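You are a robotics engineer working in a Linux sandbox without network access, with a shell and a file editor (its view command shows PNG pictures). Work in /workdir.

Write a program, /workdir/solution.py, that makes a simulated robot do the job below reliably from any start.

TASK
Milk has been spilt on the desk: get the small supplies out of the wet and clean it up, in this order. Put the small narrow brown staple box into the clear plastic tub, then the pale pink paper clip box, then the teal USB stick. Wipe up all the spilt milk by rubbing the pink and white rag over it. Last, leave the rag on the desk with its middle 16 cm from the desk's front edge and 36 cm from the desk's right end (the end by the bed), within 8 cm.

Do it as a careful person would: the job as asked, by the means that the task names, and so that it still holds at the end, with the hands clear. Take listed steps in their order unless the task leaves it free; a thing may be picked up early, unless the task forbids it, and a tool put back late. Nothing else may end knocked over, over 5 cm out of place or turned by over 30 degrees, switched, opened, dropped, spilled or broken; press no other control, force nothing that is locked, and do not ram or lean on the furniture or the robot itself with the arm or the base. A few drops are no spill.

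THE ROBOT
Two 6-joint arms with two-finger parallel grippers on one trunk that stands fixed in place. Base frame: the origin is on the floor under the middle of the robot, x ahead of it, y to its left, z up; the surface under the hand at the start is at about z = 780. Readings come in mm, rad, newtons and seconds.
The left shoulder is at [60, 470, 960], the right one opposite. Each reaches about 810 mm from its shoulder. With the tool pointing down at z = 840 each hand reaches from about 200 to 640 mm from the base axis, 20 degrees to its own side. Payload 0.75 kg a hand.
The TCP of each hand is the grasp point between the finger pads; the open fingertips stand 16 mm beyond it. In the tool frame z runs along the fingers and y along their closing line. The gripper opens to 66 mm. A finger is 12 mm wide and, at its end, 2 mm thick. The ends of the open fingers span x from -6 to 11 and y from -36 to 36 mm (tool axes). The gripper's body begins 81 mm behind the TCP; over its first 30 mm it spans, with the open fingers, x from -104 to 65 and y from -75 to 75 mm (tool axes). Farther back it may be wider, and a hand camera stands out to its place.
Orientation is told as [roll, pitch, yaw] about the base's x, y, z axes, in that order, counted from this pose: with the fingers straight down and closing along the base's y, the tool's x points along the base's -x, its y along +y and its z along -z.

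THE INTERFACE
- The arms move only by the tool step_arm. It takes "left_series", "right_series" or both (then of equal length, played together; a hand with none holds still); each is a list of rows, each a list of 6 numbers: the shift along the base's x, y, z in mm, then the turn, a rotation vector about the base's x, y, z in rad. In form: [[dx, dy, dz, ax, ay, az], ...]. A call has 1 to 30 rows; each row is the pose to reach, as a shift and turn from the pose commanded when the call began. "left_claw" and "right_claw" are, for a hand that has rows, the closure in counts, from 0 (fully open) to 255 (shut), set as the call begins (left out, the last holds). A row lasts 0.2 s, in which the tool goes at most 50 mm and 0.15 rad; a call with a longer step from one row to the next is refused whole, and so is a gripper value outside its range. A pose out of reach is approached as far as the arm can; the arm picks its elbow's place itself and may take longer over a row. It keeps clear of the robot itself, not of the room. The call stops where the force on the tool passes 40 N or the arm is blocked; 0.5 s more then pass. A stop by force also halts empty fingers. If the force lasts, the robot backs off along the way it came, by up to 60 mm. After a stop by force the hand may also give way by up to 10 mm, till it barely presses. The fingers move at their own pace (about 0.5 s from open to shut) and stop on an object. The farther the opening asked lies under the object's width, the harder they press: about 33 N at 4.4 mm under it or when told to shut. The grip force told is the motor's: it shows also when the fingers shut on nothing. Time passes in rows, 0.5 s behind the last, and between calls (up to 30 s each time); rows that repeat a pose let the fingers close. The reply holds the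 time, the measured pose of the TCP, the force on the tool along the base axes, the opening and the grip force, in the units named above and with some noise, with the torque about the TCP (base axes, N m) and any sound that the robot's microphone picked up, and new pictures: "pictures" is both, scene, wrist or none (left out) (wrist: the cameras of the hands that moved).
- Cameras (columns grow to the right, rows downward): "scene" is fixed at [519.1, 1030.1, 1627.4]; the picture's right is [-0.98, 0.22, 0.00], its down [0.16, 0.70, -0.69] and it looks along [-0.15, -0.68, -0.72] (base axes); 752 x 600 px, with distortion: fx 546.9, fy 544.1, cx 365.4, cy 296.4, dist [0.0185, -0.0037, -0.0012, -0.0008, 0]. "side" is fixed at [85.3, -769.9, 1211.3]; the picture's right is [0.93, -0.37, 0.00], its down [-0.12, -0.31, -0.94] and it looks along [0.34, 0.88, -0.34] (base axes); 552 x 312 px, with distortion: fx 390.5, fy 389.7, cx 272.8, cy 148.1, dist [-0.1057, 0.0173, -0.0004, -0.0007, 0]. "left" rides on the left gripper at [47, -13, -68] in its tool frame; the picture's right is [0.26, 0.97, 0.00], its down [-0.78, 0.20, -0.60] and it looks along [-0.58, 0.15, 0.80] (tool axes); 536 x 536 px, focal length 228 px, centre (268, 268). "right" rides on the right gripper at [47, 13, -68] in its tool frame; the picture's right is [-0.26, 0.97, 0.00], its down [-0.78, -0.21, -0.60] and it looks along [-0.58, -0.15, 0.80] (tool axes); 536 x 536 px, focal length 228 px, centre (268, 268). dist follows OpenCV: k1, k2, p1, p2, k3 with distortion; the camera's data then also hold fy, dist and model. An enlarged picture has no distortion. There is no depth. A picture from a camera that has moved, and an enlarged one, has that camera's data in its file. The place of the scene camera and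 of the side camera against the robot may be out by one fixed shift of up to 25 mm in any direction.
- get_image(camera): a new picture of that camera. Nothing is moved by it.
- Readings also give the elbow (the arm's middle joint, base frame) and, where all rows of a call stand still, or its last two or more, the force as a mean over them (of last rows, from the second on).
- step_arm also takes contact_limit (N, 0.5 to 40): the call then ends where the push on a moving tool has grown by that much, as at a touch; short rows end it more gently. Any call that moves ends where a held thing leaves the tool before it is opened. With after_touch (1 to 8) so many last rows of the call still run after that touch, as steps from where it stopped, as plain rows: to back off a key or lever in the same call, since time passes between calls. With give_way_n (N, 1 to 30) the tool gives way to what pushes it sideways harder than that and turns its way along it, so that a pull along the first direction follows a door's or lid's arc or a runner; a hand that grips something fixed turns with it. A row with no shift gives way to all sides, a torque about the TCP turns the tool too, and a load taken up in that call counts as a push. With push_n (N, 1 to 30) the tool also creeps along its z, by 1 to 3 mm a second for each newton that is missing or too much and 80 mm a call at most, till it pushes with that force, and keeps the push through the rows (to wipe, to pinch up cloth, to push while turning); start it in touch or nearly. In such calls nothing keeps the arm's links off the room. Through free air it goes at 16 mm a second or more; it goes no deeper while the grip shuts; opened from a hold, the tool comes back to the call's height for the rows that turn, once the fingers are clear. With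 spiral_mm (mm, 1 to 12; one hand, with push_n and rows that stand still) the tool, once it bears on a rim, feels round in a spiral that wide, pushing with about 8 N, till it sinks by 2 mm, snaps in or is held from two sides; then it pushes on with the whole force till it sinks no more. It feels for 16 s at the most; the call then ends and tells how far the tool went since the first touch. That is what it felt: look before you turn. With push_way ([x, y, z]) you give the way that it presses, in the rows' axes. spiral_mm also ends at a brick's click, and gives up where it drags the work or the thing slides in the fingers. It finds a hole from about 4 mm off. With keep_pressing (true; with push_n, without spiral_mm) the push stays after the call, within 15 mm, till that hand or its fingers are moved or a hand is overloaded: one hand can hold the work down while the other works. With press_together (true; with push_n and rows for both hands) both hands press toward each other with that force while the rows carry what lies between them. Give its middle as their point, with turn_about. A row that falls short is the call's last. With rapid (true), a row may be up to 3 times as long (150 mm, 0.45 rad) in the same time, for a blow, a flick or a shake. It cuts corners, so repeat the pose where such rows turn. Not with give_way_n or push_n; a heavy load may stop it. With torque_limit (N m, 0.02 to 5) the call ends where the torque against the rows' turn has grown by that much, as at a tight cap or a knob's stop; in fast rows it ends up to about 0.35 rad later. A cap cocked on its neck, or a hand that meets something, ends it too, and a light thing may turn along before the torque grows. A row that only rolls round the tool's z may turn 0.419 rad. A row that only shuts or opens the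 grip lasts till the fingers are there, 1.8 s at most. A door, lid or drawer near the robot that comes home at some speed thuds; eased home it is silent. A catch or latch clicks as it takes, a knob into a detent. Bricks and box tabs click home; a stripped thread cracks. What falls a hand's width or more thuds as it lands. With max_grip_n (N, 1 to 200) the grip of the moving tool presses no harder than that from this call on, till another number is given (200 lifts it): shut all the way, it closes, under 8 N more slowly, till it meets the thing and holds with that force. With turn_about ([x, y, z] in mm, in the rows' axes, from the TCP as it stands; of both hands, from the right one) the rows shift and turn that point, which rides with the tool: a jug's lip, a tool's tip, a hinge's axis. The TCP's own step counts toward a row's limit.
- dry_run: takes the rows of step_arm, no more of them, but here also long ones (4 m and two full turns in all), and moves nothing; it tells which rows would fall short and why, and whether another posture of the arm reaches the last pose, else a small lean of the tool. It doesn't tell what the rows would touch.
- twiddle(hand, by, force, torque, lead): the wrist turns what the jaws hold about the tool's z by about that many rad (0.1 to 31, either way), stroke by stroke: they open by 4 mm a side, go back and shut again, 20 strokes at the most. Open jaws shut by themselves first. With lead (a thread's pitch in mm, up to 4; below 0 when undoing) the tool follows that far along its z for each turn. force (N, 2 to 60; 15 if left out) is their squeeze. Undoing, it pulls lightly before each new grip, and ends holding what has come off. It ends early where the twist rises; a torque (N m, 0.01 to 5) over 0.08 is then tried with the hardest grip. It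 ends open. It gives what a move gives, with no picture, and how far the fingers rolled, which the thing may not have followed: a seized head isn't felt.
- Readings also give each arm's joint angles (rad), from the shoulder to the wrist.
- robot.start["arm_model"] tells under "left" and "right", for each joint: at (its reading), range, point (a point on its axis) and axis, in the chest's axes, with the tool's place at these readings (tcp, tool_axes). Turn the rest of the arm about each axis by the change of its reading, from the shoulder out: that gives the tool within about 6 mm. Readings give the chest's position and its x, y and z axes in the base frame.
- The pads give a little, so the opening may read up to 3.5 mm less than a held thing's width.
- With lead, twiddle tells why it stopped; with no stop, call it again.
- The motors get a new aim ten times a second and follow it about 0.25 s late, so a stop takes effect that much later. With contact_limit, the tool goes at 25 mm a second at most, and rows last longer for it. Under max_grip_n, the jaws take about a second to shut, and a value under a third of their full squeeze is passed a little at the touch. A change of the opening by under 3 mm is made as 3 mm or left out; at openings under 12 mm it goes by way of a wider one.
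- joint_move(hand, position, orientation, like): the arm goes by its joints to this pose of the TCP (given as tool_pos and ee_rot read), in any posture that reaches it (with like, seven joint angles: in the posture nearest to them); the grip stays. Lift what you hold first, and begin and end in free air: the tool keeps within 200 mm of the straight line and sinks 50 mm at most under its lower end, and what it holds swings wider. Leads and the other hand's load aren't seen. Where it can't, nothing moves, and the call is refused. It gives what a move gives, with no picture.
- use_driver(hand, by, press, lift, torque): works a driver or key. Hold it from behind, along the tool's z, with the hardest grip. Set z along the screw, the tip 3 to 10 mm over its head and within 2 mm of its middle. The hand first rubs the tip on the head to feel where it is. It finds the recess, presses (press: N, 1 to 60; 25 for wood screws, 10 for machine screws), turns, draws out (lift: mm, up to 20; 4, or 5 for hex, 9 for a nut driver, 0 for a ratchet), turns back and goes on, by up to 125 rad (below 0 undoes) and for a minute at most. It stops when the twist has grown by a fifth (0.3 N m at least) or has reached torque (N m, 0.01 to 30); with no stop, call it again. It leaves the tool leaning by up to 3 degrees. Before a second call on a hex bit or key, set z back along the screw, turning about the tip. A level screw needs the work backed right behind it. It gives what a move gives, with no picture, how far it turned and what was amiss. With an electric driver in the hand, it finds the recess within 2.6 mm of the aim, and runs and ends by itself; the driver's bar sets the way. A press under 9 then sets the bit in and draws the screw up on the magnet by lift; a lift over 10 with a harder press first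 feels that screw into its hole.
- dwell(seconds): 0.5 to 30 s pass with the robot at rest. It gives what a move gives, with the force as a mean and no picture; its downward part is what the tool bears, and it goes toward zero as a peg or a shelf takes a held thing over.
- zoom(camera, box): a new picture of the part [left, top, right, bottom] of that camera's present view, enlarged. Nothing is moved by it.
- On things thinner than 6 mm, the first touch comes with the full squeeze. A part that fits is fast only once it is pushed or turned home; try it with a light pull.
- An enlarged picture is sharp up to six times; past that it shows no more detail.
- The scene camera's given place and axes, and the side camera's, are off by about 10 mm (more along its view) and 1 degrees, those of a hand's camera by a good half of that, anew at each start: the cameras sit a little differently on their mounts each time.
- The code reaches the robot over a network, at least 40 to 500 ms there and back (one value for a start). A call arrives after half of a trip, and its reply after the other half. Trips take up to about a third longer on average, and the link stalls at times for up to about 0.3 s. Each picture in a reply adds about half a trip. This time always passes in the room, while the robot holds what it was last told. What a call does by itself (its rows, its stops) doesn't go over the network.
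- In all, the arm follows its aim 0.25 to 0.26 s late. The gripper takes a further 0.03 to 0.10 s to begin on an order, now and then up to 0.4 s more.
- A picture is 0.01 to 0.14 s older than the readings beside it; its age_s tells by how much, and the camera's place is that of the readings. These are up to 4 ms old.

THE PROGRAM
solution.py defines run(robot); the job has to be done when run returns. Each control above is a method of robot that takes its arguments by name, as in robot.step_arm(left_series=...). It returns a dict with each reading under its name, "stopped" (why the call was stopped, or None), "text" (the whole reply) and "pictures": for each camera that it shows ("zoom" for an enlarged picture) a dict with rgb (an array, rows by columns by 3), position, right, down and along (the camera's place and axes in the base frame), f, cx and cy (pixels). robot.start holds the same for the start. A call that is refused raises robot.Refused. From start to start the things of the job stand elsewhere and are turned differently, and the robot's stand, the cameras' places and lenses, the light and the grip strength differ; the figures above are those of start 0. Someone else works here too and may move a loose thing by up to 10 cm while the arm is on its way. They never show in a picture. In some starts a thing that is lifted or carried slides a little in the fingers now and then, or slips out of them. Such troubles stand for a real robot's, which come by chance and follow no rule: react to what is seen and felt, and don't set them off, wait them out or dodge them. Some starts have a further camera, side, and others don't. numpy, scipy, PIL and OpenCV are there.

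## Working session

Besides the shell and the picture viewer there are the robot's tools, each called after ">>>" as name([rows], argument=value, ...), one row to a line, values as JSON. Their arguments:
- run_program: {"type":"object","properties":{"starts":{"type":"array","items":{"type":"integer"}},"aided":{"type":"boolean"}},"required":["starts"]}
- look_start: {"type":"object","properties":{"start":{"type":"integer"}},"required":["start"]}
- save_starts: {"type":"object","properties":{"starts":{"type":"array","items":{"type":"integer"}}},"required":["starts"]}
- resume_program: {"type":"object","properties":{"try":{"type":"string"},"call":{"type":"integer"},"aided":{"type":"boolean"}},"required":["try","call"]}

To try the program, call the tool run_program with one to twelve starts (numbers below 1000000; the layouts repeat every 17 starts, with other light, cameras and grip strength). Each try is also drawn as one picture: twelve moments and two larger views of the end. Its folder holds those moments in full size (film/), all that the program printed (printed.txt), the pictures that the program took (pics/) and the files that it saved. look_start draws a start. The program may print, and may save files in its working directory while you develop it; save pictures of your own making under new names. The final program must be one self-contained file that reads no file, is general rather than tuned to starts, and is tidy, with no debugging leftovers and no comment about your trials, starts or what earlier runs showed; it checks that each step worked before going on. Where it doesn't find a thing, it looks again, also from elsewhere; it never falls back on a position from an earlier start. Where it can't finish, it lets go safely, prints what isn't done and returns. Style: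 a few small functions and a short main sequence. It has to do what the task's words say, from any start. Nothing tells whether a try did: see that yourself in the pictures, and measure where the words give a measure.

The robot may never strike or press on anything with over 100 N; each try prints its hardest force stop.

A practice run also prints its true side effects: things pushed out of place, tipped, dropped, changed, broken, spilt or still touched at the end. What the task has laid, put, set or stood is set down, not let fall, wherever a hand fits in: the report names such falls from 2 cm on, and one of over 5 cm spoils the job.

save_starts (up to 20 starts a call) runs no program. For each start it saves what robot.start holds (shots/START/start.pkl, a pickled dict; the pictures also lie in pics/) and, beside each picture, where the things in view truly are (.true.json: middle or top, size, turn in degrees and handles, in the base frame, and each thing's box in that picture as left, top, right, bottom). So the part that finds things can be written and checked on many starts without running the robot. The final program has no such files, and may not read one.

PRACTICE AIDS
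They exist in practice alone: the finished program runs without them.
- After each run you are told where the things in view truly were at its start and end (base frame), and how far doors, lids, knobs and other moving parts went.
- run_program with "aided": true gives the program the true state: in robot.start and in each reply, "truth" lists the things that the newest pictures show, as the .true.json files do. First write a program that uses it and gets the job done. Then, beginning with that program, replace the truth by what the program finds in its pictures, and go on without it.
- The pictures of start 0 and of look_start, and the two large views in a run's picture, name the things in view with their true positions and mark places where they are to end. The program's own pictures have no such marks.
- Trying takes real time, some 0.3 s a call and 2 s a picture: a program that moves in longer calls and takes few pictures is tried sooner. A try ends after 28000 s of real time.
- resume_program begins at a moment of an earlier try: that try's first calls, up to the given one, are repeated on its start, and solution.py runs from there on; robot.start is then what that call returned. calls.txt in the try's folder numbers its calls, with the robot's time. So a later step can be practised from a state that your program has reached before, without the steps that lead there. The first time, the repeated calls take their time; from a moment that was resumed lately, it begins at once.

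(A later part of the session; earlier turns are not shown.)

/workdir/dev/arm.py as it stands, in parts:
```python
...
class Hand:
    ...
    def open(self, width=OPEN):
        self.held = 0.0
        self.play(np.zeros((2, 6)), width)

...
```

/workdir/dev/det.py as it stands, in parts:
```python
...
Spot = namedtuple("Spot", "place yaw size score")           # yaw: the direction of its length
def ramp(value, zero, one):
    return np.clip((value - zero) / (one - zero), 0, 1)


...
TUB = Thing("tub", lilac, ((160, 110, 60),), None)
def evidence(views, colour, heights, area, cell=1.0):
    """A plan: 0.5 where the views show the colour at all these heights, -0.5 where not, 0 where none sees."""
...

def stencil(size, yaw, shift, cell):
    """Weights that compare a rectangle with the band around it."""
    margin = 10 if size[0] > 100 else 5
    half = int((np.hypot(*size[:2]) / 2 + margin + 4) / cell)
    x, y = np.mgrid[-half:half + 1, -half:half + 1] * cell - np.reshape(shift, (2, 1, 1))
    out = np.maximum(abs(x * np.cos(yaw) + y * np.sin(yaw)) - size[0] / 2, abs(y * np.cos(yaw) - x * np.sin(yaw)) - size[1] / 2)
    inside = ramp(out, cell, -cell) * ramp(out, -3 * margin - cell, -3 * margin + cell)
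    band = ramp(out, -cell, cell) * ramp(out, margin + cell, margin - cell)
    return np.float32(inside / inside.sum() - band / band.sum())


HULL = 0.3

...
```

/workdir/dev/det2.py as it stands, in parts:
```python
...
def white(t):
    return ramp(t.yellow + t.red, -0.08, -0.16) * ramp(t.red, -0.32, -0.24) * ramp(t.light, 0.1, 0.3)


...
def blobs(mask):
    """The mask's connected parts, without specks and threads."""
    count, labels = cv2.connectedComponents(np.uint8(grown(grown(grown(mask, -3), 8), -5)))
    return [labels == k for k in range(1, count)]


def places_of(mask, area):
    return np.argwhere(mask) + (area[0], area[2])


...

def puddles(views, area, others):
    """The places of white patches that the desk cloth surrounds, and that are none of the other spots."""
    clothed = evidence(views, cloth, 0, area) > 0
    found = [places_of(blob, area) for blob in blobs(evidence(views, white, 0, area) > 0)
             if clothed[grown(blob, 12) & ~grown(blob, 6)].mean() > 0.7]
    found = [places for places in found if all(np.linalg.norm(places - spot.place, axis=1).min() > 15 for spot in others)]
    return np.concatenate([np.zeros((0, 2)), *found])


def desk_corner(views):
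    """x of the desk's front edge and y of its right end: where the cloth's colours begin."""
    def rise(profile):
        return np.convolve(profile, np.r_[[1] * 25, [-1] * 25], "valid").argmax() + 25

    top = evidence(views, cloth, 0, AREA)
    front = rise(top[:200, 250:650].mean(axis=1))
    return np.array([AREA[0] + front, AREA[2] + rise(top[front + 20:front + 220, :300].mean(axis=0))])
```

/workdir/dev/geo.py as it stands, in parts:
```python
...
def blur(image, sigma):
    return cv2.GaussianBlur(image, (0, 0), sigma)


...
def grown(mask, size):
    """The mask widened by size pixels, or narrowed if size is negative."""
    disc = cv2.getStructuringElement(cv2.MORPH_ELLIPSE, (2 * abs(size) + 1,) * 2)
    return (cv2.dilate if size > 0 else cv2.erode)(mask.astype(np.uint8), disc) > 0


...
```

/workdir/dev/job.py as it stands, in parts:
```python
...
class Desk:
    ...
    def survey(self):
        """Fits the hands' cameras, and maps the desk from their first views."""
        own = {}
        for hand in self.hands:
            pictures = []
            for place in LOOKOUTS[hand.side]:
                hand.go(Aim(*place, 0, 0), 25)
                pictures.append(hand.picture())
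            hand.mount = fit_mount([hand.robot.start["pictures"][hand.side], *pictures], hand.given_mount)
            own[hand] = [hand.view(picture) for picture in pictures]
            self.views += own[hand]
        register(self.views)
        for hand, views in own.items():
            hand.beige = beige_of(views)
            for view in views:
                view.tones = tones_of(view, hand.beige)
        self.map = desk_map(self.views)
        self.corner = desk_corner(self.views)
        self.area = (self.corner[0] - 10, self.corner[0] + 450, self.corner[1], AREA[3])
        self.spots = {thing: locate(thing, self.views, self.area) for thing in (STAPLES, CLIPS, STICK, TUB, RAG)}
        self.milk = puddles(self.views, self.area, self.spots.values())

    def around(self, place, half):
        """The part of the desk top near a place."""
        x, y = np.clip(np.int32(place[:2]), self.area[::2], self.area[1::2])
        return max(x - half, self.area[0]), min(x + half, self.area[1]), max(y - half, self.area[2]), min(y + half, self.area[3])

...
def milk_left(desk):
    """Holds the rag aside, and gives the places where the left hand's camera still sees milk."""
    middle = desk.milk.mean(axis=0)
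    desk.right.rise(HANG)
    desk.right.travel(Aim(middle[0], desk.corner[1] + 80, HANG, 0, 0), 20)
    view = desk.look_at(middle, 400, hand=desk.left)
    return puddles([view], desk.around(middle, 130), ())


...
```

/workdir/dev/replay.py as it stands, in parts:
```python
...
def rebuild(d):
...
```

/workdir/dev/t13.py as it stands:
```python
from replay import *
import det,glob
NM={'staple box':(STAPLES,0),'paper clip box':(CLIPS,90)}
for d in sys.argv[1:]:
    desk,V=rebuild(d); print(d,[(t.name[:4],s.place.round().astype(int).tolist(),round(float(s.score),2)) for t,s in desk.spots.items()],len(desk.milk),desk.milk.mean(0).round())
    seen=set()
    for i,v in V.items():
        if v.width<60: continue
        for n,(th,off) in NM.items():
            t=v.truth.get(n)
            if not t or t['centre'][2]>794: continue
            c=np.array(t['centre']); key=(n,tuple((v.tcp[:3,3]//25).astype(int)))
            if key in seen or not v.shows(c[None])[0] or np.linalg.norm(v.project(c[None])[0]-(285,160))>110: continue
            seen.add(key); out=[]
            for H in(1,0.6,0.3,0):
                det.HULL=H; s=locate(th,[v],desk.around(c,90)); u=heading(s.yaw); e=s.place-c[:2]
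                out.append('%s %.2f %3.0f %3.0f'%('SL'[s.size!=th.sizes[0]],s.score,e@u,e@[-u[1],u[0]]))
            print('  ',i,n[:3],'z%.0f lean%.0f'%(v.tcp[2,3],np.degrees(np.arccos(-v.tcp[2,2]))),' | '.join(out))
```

View /workdir/view/a.png

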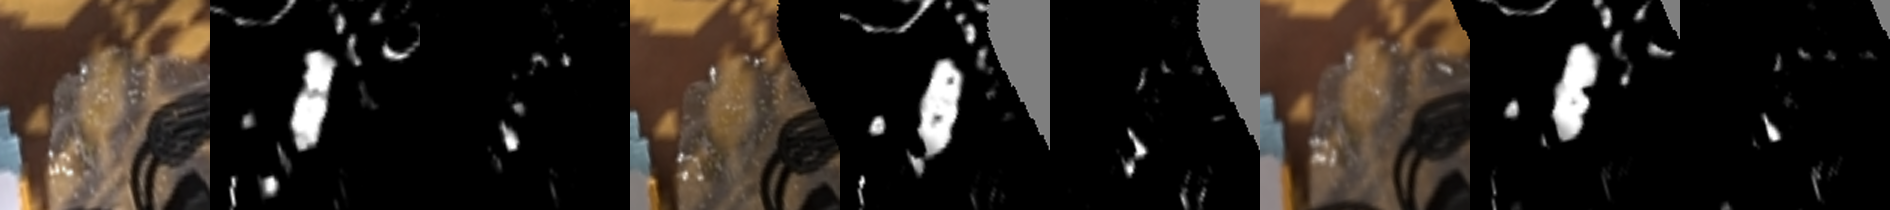

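```bash
cd /workdir; python3 - <<'E'
s=open('dev/det.py').read()
a=s.index('HULL = 0.3')
s=s[:a]+'''def core(size, yaw, shift, cell):
    """Weights that average over the middle of a rectangle."""
    weights = ramp(outside(size, yaw, shift, cell), cell - 3, -cell - 3)
    return np.float32(weights / weights.sum())


def best_spot(views, thing, size, area, cell=1.5):
    """Where a rectangle of this size stands out best in the thing's colour, with its marks in the middle."""
    plan = evidence(views, thing.colour, size[2], area, cell)
    if thing is not TUB:                # a solid box shows its colour down to the desk
        plan = (plan + evidence(views, thing.colour, (size[2], 0), area, cell)) / 2
    marks = evidence(views, thing.marks, size[2], area, cell) if thing.marks else np.ones_like(plan)
    marks[marks != 0] += 0.5

    def score(weigh, yaw, shift=(0, 0)):
        return weigh(plan, stencil(size, yaw, shift, cell)) * ramp(weigh(marks, core(size, yaw, shift, cell)), *GATE)

    def everywhere(image, weights):
        return cv2.filter2D(image, -1, weights, borderType=cv2.BORDER_CONSTANT)

    def here(image, weights):
        return np.sum(np.pad(image, len(weights) // 2)[row:row + len(weights), col:col + len(weights)] * weights)

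    _, (col, row), yaw = max((*cv2.minMaxLoc(score(everywhere, yaw))[1::2], yaw) for yaw in np.radians(range(0, 180, 9)))
    fit = minimize(lambda q: -score(here, yaw + q[2] / 30, q[:2]), np.zeros(3), method="Nelder-Mead",
                   options={"initial_simplex": np.vstack([np.zeros(3), np.eye(3)]), "xatol": 0.1})
    return Spot(np.array([row, col]) * cell + (area[0], area[2]) + fit.x[:2], yaw + fit.x[2] / 30, size, -fit.fun)


GATE = (0.06, 0.22)
'''
a=s.index('def stencil'); b=s.index('def core')
s=s[:a]+'''def outside(size, yaw, shift, cell):
    """How far each cell of a small plan lies outside a rectangle in its middle."""
    half = int((np.hypot(*size[:2]) / 2 + 12) / cell)
    x, y = np.mgrid[-half:half + 1, -half:half + 1] * cell - np.reshape(shift, (2, 1, 1))
    return np.maximum(abs(x * np.cos(yaw) + y * np.sin(yaw)) - size[0] / 2, abs(y * np.cos(yaw) - x * np.sin(yaw)) - size[1] / 2)


def stencil(size, yaw, shift, cell):
    """Weights that compare a rectangle with the band around it."""
    out, margin = outside(size, yaw, shift, cell), 10 if size[0] > 100 else 5
    inside = ramp(out, cell, -cell) * ramp(out, -3 * margin - cell, -3 * margin + cell)
    band = ramp(out, -cell, cell) * ramp(out, margin + cell, margin - cell)
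    return np.float32(inside / inside.sum() - band / band.sum())


'''+s[b:]
open('dev/det.py','w').write(s)
s=open('dev/det2.py').read()
a=s.index('def puddles'); b=s.index('def desk_corner')
s=s[:a]+'''def milky(t):
    return white(t) * ramp(t.red, -0.05, -0.09) * ramp(t.light, 0.3, 0.5) * ramp(blur(t.ink, 3), 0.03, 0.015)


def puddles(views, area):
    """The places of the smooth white patches that the desk cloth surrounds."""
    clothed = evidence(views, cloth, 0, area) > 0
    found = [places_of(grown(blob, 3), area) for blob in blobs(evidence(views, milky, 0, area) > 0)
             if clothed[grown(blob, 20) & ~grown(blob, 12)].mean() > 0.75]
    return np.concatenate([np.zeros((0, 2)), *found])


'''+s[b:]
open('dev/det2.py','w').write(s)
s=open('dev/job.py').read()
s=s.replace('puddles(self.views, self.area, self.spots.values())','puddles(self.views, self.area)').replace('puddles([view], desk.around(middle, 130), ())','puddles([view], desk.around(middle, 130))')
open('dev/job.py','w').write(s)
s=open('dev/t13.py').read()
s=s.replace("for H in(1,0.6,0.3,0):","for H in((.06,.22),(.15,.35)):").replace("det.HULL=H","det.GATE=H").replace("desk,V=rebuild(d)","det.GATE=(.06,.22); desk,V=rebuild(d)").replace("if not t or t['centre'][2]>794","if not t or n!='staple box' or t['centre'][2]>799")
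open('dev/t13.py','w').write(s)
E
python3 dev/ev.py 'staple box' & python3 dev/t13.py runs/007_start3 runs/007_start5 runs/008_start14 runs/008_start10; wait
```

```text
runs/007_start3 [('stap', [359, 4], 0.57), ('pape', [325, 92], 0.76), ('USB ', [277, 7], 0.81), ('tub', [313, 258], 0.69), ('rag', [560, -260], 1.0)] 9180 [ 399. -149.]
   19 sta z901 lean1 S 0.71   2   1 | S 0.71   2   1
   23 sta z852 lean0 S 0.63   2   2 | S 0.63   2   2
   45 sta z1033 lean2 S 0.70   1  -5 | S 0.70   1  -5
runs/007_start5 [('stap', [453, -27], 0.58), ('pape', [333, -39], 0.76), ('USB ', [274, 1], 0.82), ('tub', [383, 185], 0.63), ('rag', [563, -267], 1.0)] 11156 [ 399. -155.]
   19 sta z898 lean21 S 0.67  -3  -3 | S 0.67  -3  -3
   27 sta z1050 lean15 S 0.72  -4  -4 | S 0.72  -4  -4
   31 sta z896 lean20 S 0.70  -4  -4 | S 0.70  -4  -4
   34 sta z855 lean20 S 0.57  -4  -3 | S 0.50  -4  -3
   55 sta z902 lean4 S 0.54  -3  -3 | S 0.48  -3  -3
   59 sta z851 lean0 S 0.48  -3  -2 | S 0.18  -3  -2
   80 sta z1030 lean2 S 0.62  -2  -1 | S 0.62  -2  -1
   108 sta z1045 lean2 S 0.69  -3  -0 | S 0.69  -3  -0
runs/008_start14 [('stap', [514, -20], 0.51), ('pape', [478, 135], 0.73), ('USB ', [323, 56], 0.78), ('tub', [354, 305], 0.71), ('rag', [610, -200], 1.0)] 11070 [448. -98.]
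   19 sta z899 lean30 S 0.52   2  -1 | S 0.51   2  -1
   23 sta z1064 lean23 L 0.59   0  -3 | S 0.54   2  -2
   35 sta z900 lean30 S 0.53   3  -0 | S 0.51   3  -0
   51 sta z900 lean30 S 0.55   2  -0 | S 0.54   2  -1
   67 sta z900 lean30 S 0.54   2  -0 | S 0.54   2  -0
runs/008_start10 [('stap', [482, -23], 0.45), ('pape', [387, -18], 0.54), ('USB ', [275, -43], 0.81), ('tub', [275, 208], 0.68), ('rag', [562, -309], 1.0)] 9564 [ 399. -199.]
   28 sta z1087 lean0 S 0.53   3   0 | S 0.53   3   0
   56 sta z1084 lean0 S 0.52   2  -0 | S 0.52   2  -0
   67 sta z1083 lean1 S 0.51   3   1 | S 0.51   3   1
staple box
 true n=42 median 0.61 158r:0.00 178l:0.19 120l:0.20 127l:0.41 125l:0.42 144r:0.42
 false median 0.05 144l:0.35[294, 587] 13l:0.32[301, 589] 2l:0.32[262, 569] 120l:0.31[281, 574] 121l:0.31[258, 564] 166l:0.30[300, 599]
```

```bash
cd /workdir; ls; ls dev; wc -l dev/*.py; cat dev/build.py dev/wrap.py
```

```text
dev
pics
runs
shots
solution.py
start0
view
arm.py
base1.py
build.py
calls.py
data.py
det.py
det2.py
det_old.py
ev.py
geo.py
job.py
replay.py
sheet.py
shots.py
t1.py
t10.py
t11.py
t12.py
t13.py
t14.py
t15.py
t2.py
t3.py
t4.py
t5.py
t6.py
t7.py
t8.py
t9.py
wrap.py
  148 dev/arm.py
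   33 dev/base1.py
    9 dev/build.py
    9 dev/calls.py
   44 dev/data.py
  124 dev/det.py
   61 dev/det2.py
   90 dev/det_old.py
   29 dev/ev.py
  218 dev/geo.py
  315 dev/job.py
   27 dev/replay.py
   17 dev/sheet.py
   11 dev/shots.py
   10 dev/t1.py
   11 dev/t10.py
   11 dev/t11.py
   22 dev/t12.py
   18 dev/t13.py
   11 dev/t14.py
    8 dev/t15.py
   47 dev/t2.py
   24 dev/t3.py
   21 dev/t4.py
   28 dev/t5.py
   28 dev/t6.py
   11 dev/t7.py
   13 dev/t8.py
    7 dev/t9.py
   22 dev/wrap.py
 1427 total
import re,sys
parts=['geo','det','det2','arm','job']
src=''
for p in parts:
    s=open(f'/workdir/dev/{p}.py').read()
    s=re.sub(r'^from (geo|det|det2|arm) import \*\n','',s,flags=re.M).replace('mask_fingers = mask_hand\n','')
    src+=s.rstrip()+'\n\n'
src+='MODE=%r\n'%sys.argv[1]+open('/workdir/dev/wrap.py').read()
open('/workdir/solution.py','w').write(src)
import pickle as _pk, traceback as _tb
_LOG=[]; _NOTES=[]
def note(*a):
    def f(x):
        if isinstance(x,tuple) and hasattr(x,'_fields'): return type(x).__name__[0]+'('+' '.join(f(np.degrees(v) if k in('yaw','lean') else v) for k,v in zip(x._fields,x))+')'
        if isinstance(x,np.ndarray): return '['+' '.join(f(float(v)) for v in x.ravel())+']'
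        if isinstance(x,(float,np.floating)): return '%.2f'%x if abs(x)<1 else '%.1f'%x
        return str(x)
    _NOTES.append('#%d '%(len(_LOG)-1)+' '.join(f(x) for x in a))
class _Spy:
    def __init__(s,r): s._r=r; s.start=r.start; s.Refused=r.Refused; _LOG.append(('start',{},r.start))
    def __getattr__(s,n):
        def call(**k):
            o=getattr(s._r,n)(**k); _LOG.append((n,k,o))
            if o.get('stopped'): note('STOPPED',o['stopped'])
            return o
        return call
_run=run
def run(robot):
    try: _run(_Spy(robot))
    except Exception: _NOTES.append(_tb.format_exc()); print(_NOTES[-1][-400:])
    open('notes.txt','w').write('\n'.join(_NOTES)+'\n'); _pk.dump(_LOG,open('log.pkl','wb'))
```

```bash
cd /workdir; cat dev/geo.py dev/det.py dev/det2.py
```

```text
import itertools

import cv2
import numpy as np
from scipy.ndimage import map_coordinates
from scipy.optimize import least_squares, minimize
from scipy.spatial.transform import Rotation

DESK = 780.0                            # height of the desk top; all lengths are in mm
AREA = (170, 730, -520, 560)            # x and y limits of the part of the desk that is mapped
DOWN = np.diag([-1.0, 1.0, -1.0])       # tool axes with the fingers straight down
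OPEN = 66.0


# ---------------------------------------------------------------- poses and pictures

def pose_of(axes, place):
    pose = np.eye(4)
    pose[:3, :3], pose[:3, 3] = axes, place
    return pose


def moved(pose, step):
    """The pose after a shift and a turn about its own origin, both in base axes."""
    return pose_of(Rotation.from_rotvec(step[3:]).as_matrix() @ pose[:3, :3], pose[:3, 3] + step[:3])


def step_between(start, end):
    turn = Rotation.from_matrix(end[:3, :3] @ start[:3, :3].T).as_rotvec()
    return np.r_[end[:3, 3] - start[:3, 3], turn]


def blur(image, sigma):
    return cv2.GaussianBlur(image, (0, 0), sigma)


def sample(image, pixels):
    return map_coordinates(image, [pixels[..., 1], pixels[..., 0]], order=1, mode="nearest")


def grown(mask, size):
    """The mask widened by size pixels, or narrowed if size is negative."""
    disc = cv2.getStructuringElement(cv2.MORPH_ELLIPSE, (2 * abs(size) + 1,) * 2)
    return (cv2.dilate if size > 0 else cv2.erode)(mask.astype(np.uint8), disc) > 0


def camera_pose(picture):
    axes = np.column_stack([picture["right"], picture["down"], picture["along"]])
    return pose_of(Rotation.from_matrix(axes).as_matrix(), picture["position"])


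class View:
    """A picture, its camera's pose, and the mask of the pixels that no finger hides."""

    def __init__(self, picture, pose=None):
        self.lens = np.array([[picture["f"], 0, picture["cx"] - 0.5],
                              [0, picture.get("fy", picture["f"]), picture["cy"] - 0.5], [0, 0, 1]])
        rgb = picture["rgb"]
        if "dist" in picture:
            rgb = cv2.undistort(rgb, self.lens, np.array(picture["dist"], float))
        self.rgb = rgb.astype(np.float32)
        self.free = np.zeros(rgb.shape[:2], np.uint8)
        self.free[2:-2, 2:-2] = 1
        self.pose = camera_pose(picture) if pose is None else pose
        self.doubt = np.r_[[8.0] * 3, [0.05] * 3]       # how far off the pose may be, mm and rad

    def project(self, points):
        seen = (points - self.pose[:3, 3]) @ self.pose[:3, :3] @ self.lens.T
        return seen[..., :2] / np.maximum(seen[..., 2:], 1e-3)

    def shows(self, points):
        return sample(self.free, self.project(points)) > 0

    def rays(self, places):
        """Directions, in the camera's own axes, of places (x, y) on the desk."""
        seen = (np.c_[places, np.full(len(places), DESK)] - self.pose[:3, 3]) @ self.pose[:3, :3]
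        return seen / np.linalg.norm(seen, axis=1, keepdims=True)

    def plan(self, height=0.0, area=AREA, cell=1.0, image=None):
        """The picture laid out on the level plane at this height (rows along x), and where it is valid."""
        grid = np.array([[0, cell, area[0]], [cell, 0, area[2]], [0, 0, DESK + height]])
        grid[:, 2] -= self.pose[:3, 3]
        warp = self.lens @ self.pose[:3, :3].T @ grid
        size = (int((area[3] - area[2]) / cell), int((area[1] - area[0]) / cell))
        image = self.rgb if image is None else image
        flat = cv2.warpPerspective(image, warp, size, flags=cv2.WARP_INVERSE_MAP | cv2.INTER_LINEAR)
        valid = cv2.warpPerspective(self.free, warp, size, flags=cv2.WARP_INVERSE_MAP | cv2.INTER_NEAREST)
        rows, cols = np.ogrid[:size[1], :size[0]]
        depth = warp[2, 0] * cols + warp[2, 1] * rows + warp[2, 2]
        lift = self.pose[2, 3] - DESK - height
        return flat, (valid > 0) & (depth > 0) & (depth < 2.5 * lift)


# ---------------------------------------------------------------- registering pictures on the desk's pattern

def matches(one, other, reach, patch, cell):
    """Places where the same bit of desk pattern lies in two plans, up to reach apart."""
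    (a, a_valid), (b, b_valid) = one, other
    half, span = int(patch / cell / 2), int(reach / cell)
    inner = cv2.erode((a_valid & b_valid).astype(np.uint8), np.ones((2 * half + 1,) * 2), borderValue=0)
    corners = cv2.goodFeaturesToTrack(a, 120, 0.01, half * 0.7, mask=inner, blockSize=half)
    b = cv2.copyMakeBorder(b, span, span, span, span, cv2.BORDER_CONSTANT)
    pairs = []
    for col, row in [] if corners is None else corners[:, 0].astype(int):
        window = b[row - half:row + half + 2 * span + 1, col - half:col + half + 2 * span + 1]
        fit = cv2.matchTemplate(window, a[row - half:row + half + 1, col - half:col + half + 1], cv2.TM_CCOEFF_NORMED)
        _, best, _, (j, i) = cv2.minMaxLoc(fit)
        if best > 0.75 and 0 < i < 2 * span and 0 < j < 2 * span:
            lines = np.array([fit[i - 1:i + 2, j], fit[i, j - 1:j + 2]])
            peak = (lines[:, 2] - lines[:, 0]) / (2 * (2 * best - lines[:, 0] - lines[:, 2]) + 1e-6)
            pairs.append([(row, col), np.array([row + i - span, col + j - span]) + peak])
    if len(pairs) < 8:
        return None
    pairs = np.array(pairs) * cell + (AREA[0], AREA[2])
    _, agree = cv2.findHomography(pairs[:, 0], pairs[:, 1], cv2.RANSAC, 1.5 * cell)
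    return pairs[agree[:, 0] > 0] if agree is not None and agree.sum() >= 8 else None


def adjust(views, priors, links):
    """Moves the views' poses so that linked rays meet on the desk."""
    def misfit(steps):
        steps = steps.reshape(-1, 6)
        poses = {view: moved(prior, step * view.doubt) for view, prior, step in zip(views, priors, steps)}
        errors = [steps.ravel()]
        for a, b, a_rays, b_rays, distance in links:
            at, bt = poses.get(a, a.pose), poses.get(b, b.pose)
            rays = b_rays @ bt[:3, :3].T
            seen = (bt[:3, 3] + rays * (DESK - bt[2, 3]) / rays[:, 2:] - at[:3, 3]) @ at[:3, :3]
            errors.append(((seen / np.linalg.norm(seen, axis=1, keepdims=True) - a_rays) * distance).ravel())
        return np.concatenate(errors)

    guess = np.ravel([step_between(prior, view.pose) / view.doubt for view, prior in zip(views, priors)])
    steps = least_squares(misfit, guess, loss="soft_l1", max_nfev=25).x.reshape(-1, 6)
    for view, prior, step in zip(views, priors, steps):
        view.pose = moved(prior, step * view.doubt)


def grey_plan(view, cell):
    flat, valid = view.plan(cell=cell, image=blur(view.rgb[..., 1], 0.8))
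    return flat, valid


def register(views, fixed=(), reach=70):
    """Corrects the views' poses against each other and the fixed views. Returns the number of matches."""
    priors = [view.pose for view in views]
    for reach, patch, cell in ((reach, 44, 2), (8, 32, 1)):
        plans = {view: grey_plan(view, cell) for view in (*views, *fixed)}
        links = []
        for a, b in (*itertools.combinations(views, 2), *itertools.product(views, fixed)):
            pairs = matches(plans[a], plans[b], reach, patch, cell)
            if pairs is not None:
                links.append((a, b, a.rays(pairs[:, 0]), b.rays(pairs[:, 1]), a.pose[2, 3] - DESK))
        if links:
            adjust(views, priors, links)
    return sum(len(link[2]) for link in links)


def desk_map(views):
    """The median of the views' plans, as the picture of a camera high above the desk."""
    plans = [view.plan() for view in views]
    stack = np.sort([np.where(valid, flat[..., 1] / np.median(flat[..., 1][valid]), np.inf) for flat, valid in plans], axis=0)
    count = np.isfinite(stack).sum(axis=0)
    middle = sum(np.take_along_axis(stack, np.maximum(k, 0)[None], 0)[0] for k in ((count - 1) // 2, count // 2))
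    grey = np.where(count > 0, 40 * middle, 0)
    view = View({"rgb": np.dstack([grey] * 3), "f": 1000.0, "cx": 0.5, "cy": 0.5},
                pose_of([[0, 1, 0], [1, 0, 0], [0, 0, -1]], (AREA[0], AREA[2], DESK + 1000)))
    view.free &= count > 0
    return view


# ---------------------------------------------------------------- the fingers in the hand's picture

def finger_edges(side, width, length=1.0):
    """Outer edge, tip and inner edge of a finger as its camera sees it, in the tool frame."""
    near, far = np.array([7.3, side * width / 2, 16]), np.array([-1.8, side * width / 2, 16])
    return np.array([near + np.array([5.8, side * 9.4, -25]) * length, near, far, far + np.array([-8.4, 0, -40]) * length])


def fit_mount(pictures, mount):
    """The camera's true pose in the tool frame, from where the open fingers lie in its pictures."""
    view = View(pictures[0])
    backdrop = np.max([blur(picture["rgb"].astype(np.float32) @ np.float32([2, 0, -1]), 0.8) for picture in pictures], axis=0)
    backdrop = blur(np.log(np.clip(backdrop, 25, 160)), 1.0)
    along = np.linspace(0.05, 0.95, 16)[:, None, None]

    def contrast(shift, gap):
        view.pose = moved(mount, np.r_[shift, 0, 0, 0])
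        total = 0.0
        for side in (-1, 1):
            corners = view.project(finger_edges(side, OPEN))
            edges = np.diff(corners, axis=0)
            out = -side * gap * edges[:, ::-1] * (1, -1) / np.linalg.norm(edges, axis=1, keepdims=True)
            points = corners[:-1] + along * edges
            total += np.mean(sample(backdrop, points + out) - sample(backdrop, points - out))
        return -total

    shift = min(itertools.product(range(-16, 17, 4), repeat=3), key=lambda shift: contrast(shift, 9))
    for gap in (8, 4, 2):
        simplex = shift + np.vstack([np.zeros(3), np.eye(3) * gap / 2])
        shift = minimize(contrast, shift, (gap,), "Nelder-Mead", options={"initial_simplex": simplex, "xatol": 0.05}).x
    return moved(mount, np.r_[shift, 0, 0, 0])


def mask_hand(view, mount, width):
    """Takes the fingers, and what they hold when not open, out of a hand's view."""
    eye = View({"rgb": view.rgb, "f": view.lens[0, 0], "cx": view.lens[0, 2] + 0.5, "cy": view.lens[1, 2] + 0.5}, mount)
    hidden = np.zeros_like(view.free)
    for side in (-1, 1):
        outer, near, far, inner = eye.project(finger_edges(side, width))
        outline = [near + 10 * (outer - near), near, far, far + 10 * (inner - far)]
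        cv2.fillPoly(hidden, [np.int32(outline + [(outline[0][0], outline[3][1])])], 1)
    if width < OPEN - 5:
        held = eye.project(np.array(list(itertools.product((-36, 36), (-width / 2 - 2, width / 2 + 2), (-4, 28)))))
        cv2.fillPoly(hidden, [cv2.convexHull(np.int32(held))], 1)
    view.free &= ~grown(hidden, 6)


mask_fingers = mask_hand
from collections import namedtuple
from geo import *

# ---------------------------------------------------------------- finding things by colour and outline

Tones = namedtuple("Tones", "red yellow light ink")         # red and yellow are zero for the cloth's beige
Thing = namedtuple("Thing", "name colour sizes marks")      # sizes: length, width, height as it may lie
Spot = namedtuple("Spot", "place yaw size score")           # yaw: the direction of its length


def ramp(value, zero, one):
    return np.clip((value - zero) / (one - zero), 0, 1)


def ratios(rgb):
    logs = np.log(rgb + 4)
    return logs[..., 0] - logs[..., 1], logs[..., 1] - logs[..., 2]


def beige_of(views):
    """The colour ratios of the desk cloth's beige in one camera's views."""
    pixels = np.concatenate([flat[valid] for flat, valid in (view.plan(area=STRIP, image=blur(view.rgb, 1)) for view in views)])
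    red, yellow = ratios(pixels[pixels[:, 1] > np.median(pixels[:, 1])])
    counts = np.histogram2d(red, yellow, 40, [(0.0, 0.4), (0.06, 0.46)])[0]
    return np.unravel_index(blur(counts, 1.5).argmax(), counts.shape) * np.array(0.01) + (0.005, 0.065)


def tones_of(view, beige):
    rgb = blur(view.rgb, 0.8)
    red, yellow = ratios(rgb)
    ink = cv2.morphologyEx(np.log(rgb[..., 0] + rgb[..., 1] + 8), cv2.MORPH_BLACKHAT, cv2.getStructuringElement(cv2.MORPH_ELLIPSE, (7, 7)))
    tones = Tones(red - np.float32(beige[0]), yellow - np.float32(beige[1]), rgb[..., 0], ink)
    lit = tones.light[(cloth(tones) > 0.5) & (tones.yellow < 0.5) & (view.free > 0)]
    return tones._replace(light=tones.light / np.float32(np.percentile(lit, 90) if lit.size else 255))


def cloth(t):
    return ramp(t.red, -0.09, -0.04) * ramp(t.yellow + 0.25 * np.minimum(t.red, 0.25), -0.10, -0.04)


def tan(t):
    return (ramp(t.yellow, 0.04, 0.09) * ramp(t.yellow, 0.33, 0.26) * ramp(t.red - 0.4 * t.yellow, 0.08, 0.04)
            * ramp(t.red - 0.4 * t.yellow, -0.09, -0.04) * ramp(t.light, 0.1, 0.6))


def print_on_tan(t):
    return tan(t._replace(light=2 * t.light)) * ramp(t.ink, 0.03, 0.15)


def pale_pink(t):
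    return ramp(t.yellow, -0.14, -0.21) * ramp(t.red, -0.10, -0.06) * ramp(t.red, 0.12, 0.05) * ramp(t.light, 0.45, 0.9)


def teal(t):
    return ramp(t.red, -0.5, -0.8) * ramp(t.yellow, -0.3, -0.2)


def lilac(t):
    return ramp(t.yellow, -0.04, -0.16) * ramp(t.red, -0.10, -0.05) * ramp(t.red, 0.3, 0.2)


STRIP = (230, 530, -380, 500)
STAPLES = Thing("staple box", tan, ((62, 15, 26), (62, 26, 15)), print_on_tan)
CLIPS = Thing("paper clip box", pale_pink, ((58, 40, 22), (58, 22, 40)), None)
STICK = Thing("USB stick", teal, ((40, 18, 8),), None)
TUB = Thing("tub", lilac, ((160, 110, 60),), None)


def evidence(views, colour, heights, area, cell=1.0):
    """A plan: 0.5 where the views show the colour at all these heights, -0.5 where not, 0 where none sees."""
    total = count = 0
    for view in views:
        image = colour(view.tones)
        flats, valids = zip(*(view.plan(height, area, cell, image) for height in np.atleast_1d(heights)))
        valid = np.all(valids, axis=0)
        total, count = total + (np.min(flats, axis=0) - 0.5) * valid, count + valid
    return np.float32(total / np.maximum(count, 1))


def outside(size, yaw, shift, cell):
    """How far each cell of a small plan lies outside a rectangle in its middle."""
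    half = int((np.hypot(*size[:2]) / 2 + 12) / cell)
    x, y = np.mgrid[-half:half + 1, -half:half + 1] * cell - np.reshape(shift, (2, 1, 1))
    return np.maximum(abs(x * np.cos(yaw) + y * np.sin(yaw)) - size[0] / 2, abs(y * np.cos(yaw) - x * np.sin(yaw)) - size[1] / 2)


def stencil(size, yaw, shift, cell):
    """Weights that compare a rectangle with the band around it."""
    out, margin = outside(size, yaw, shift, cell), 10 if size[0] > 100 else 5
    inside = ramp(out, cell, -cell) * ramp(out, -3 * margin - cell, -3 * margin + cell)
    band = ramp(out, -cell, cell) * ramp(out, margin + cell, margin - cell)
    return np.float32(inside / inside.sum() - band / band.sum())


def core(size, yaw, shift, cell):
    """Weights that average over the middle of a rectangle."""
    weights = ramp(outside(size, yaw, shift, cell), cell - 3, -cell - 3)
    return np.float32(weights / weights.sum())


def best_spot(views, thing, size, area, cell=1.5):
    """Where a rectangle of this size stands out best in the thing's colour, with its marks in the middle."""
    plan = evidence(views, thing.colour, size[2], area, cell)
    if thing is not TUB:                # a solid box shows its colour down to the desk
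        plan = (plan + evidence(views, thing.colour, (size[2], 0), area, cell)) / 2
    marks = evidence(views, thing.marks, size[2], area, cell) if thing.marks else np.ones_like(plan)
    marks[marks != 0] += 0.5

    def score(weigh, yaw, shift=(0, 0)):
        return weigh(plan, stencil(size, yaw, shift, cell)) * ramp(weigh(marks, core(size, yaw, shift, cell)), *GATE)

    def everywhere(image, weights):
        return cv2.filter2D(image, -1, weights, borderType=cv2.BORDER_CONSTANT)

    def here(image, weights):
        return np.sum(np.pad(image, len(weights) // 2)[row:row + len(weights), col:col + len(weights)] * weights)

    _, (col, row), yaw = max((*cv2.minMaxLoc(score(everywhere, yaw))[1::2], yaw) for yaw in np.radians(range(0, 180, 9)))
    fit = minimize(lambda q: -score(here, yaw + q[2] / 30, q[:2]), np.zeros(3), method="Nelder-Mead",
                   options={"initial_simplex": np.vstack([np.zeros(3), np.eye(3)]), "xatol": 0.1})
    return Spot(np.array([row, col]) * cell + (area[0], area[2]) + fit.x[:2], yaw + fit.x[2] / 30, size, -fit.fun)


GATE = (0.06, 0.22)
from det import *

def pink(t):
    return ramp(t.red, 0.15, 0.3) * ramp(t.yellow, -0.25, -0.4) * ramp(t.light, 0.1, 0.3)


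def white(t):
    return ramp(t.yellow + t.red, -0.08, -0.16) * ramp(t.red, -0.32, -0.24) * ramp(t.light, 0.1, 0.3)


def pink_or_white(t):
    return np.maximum(pink(t), white(t))


RAG = Thing("rag", pink_or_white, (), None)


def blobs(mask):
    """The mask's connected parts, without specks and threads."""
    count, labels = cv2.connectedComponents(np.uint8(grown(grown(grown(mask, -3), 8), -5)))
    return [labels == k for k in range(1, count)]


def places_of(mask, area):
    return np.argwhere(mask) + (area[0], area[2])


def rag_spot(views, area):
    """The middle of the pink and white patch that holds the most pink."""
    pinks = evidence(views, pink, 10, area) > 0
    patch = max(blobs(evidence(views, pink_or_white, 10, area) > 0), key=lambda blob: pinks[blob].sum(), default=pinks)
    middle = places_of(patch, area).mean(axis=0) if patch.any() else np.zeros(2)
    return Spot(middle, 0.0, (), min(pinks[patch].sum() / 300, patch.sum() / 6000, 1))


def locate(thing, views, area):
    if thing is RAG:
        return rag_spot(views, area)
    return max((best_spot(views, thing, size, area) for size in thing.sizes), key=lambda spot: spot.score)


def milky(t):
    return white(t) * ramp(t.red, -0.05, -0.09) * ramp(t.light, 0.3, 0.5) * ramp(blur(t.ink, 3), 0.03, 0.015)


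def puddles(views, area):
    """The places of the smooth white patches that the desk cloth surrounds."""
    clothed = evidence(views, cloth, 0, area) > 0
    found = [places_of(grown(blob, 3), area) for blob in blobs(evidence(views, milky, 0, area) > 0)
             if clothed[grown(blob, 20) & ~grown(blob, 12)].mean() > 0.75]
    return np.concatenate([np.zeros((0, 2)), *found])


def desk_corner(views):
    """x of the desk's front edge and y of its right end: where the cloth's colours begin."""
    def rise(profile):
        return np.convolve(profile, np.r_[[1] * 25, [-1] * 25], "valid").argmax() + 25

    top = evidence(views, cloth, 0, AREA)
    front = rise(top[:200, 250:650].mean(axis=1))
    return np.array([AREA[0] + front, AREA[2] + rise(top[front + 20:front + 220, :300].mean(axis=0))])
```

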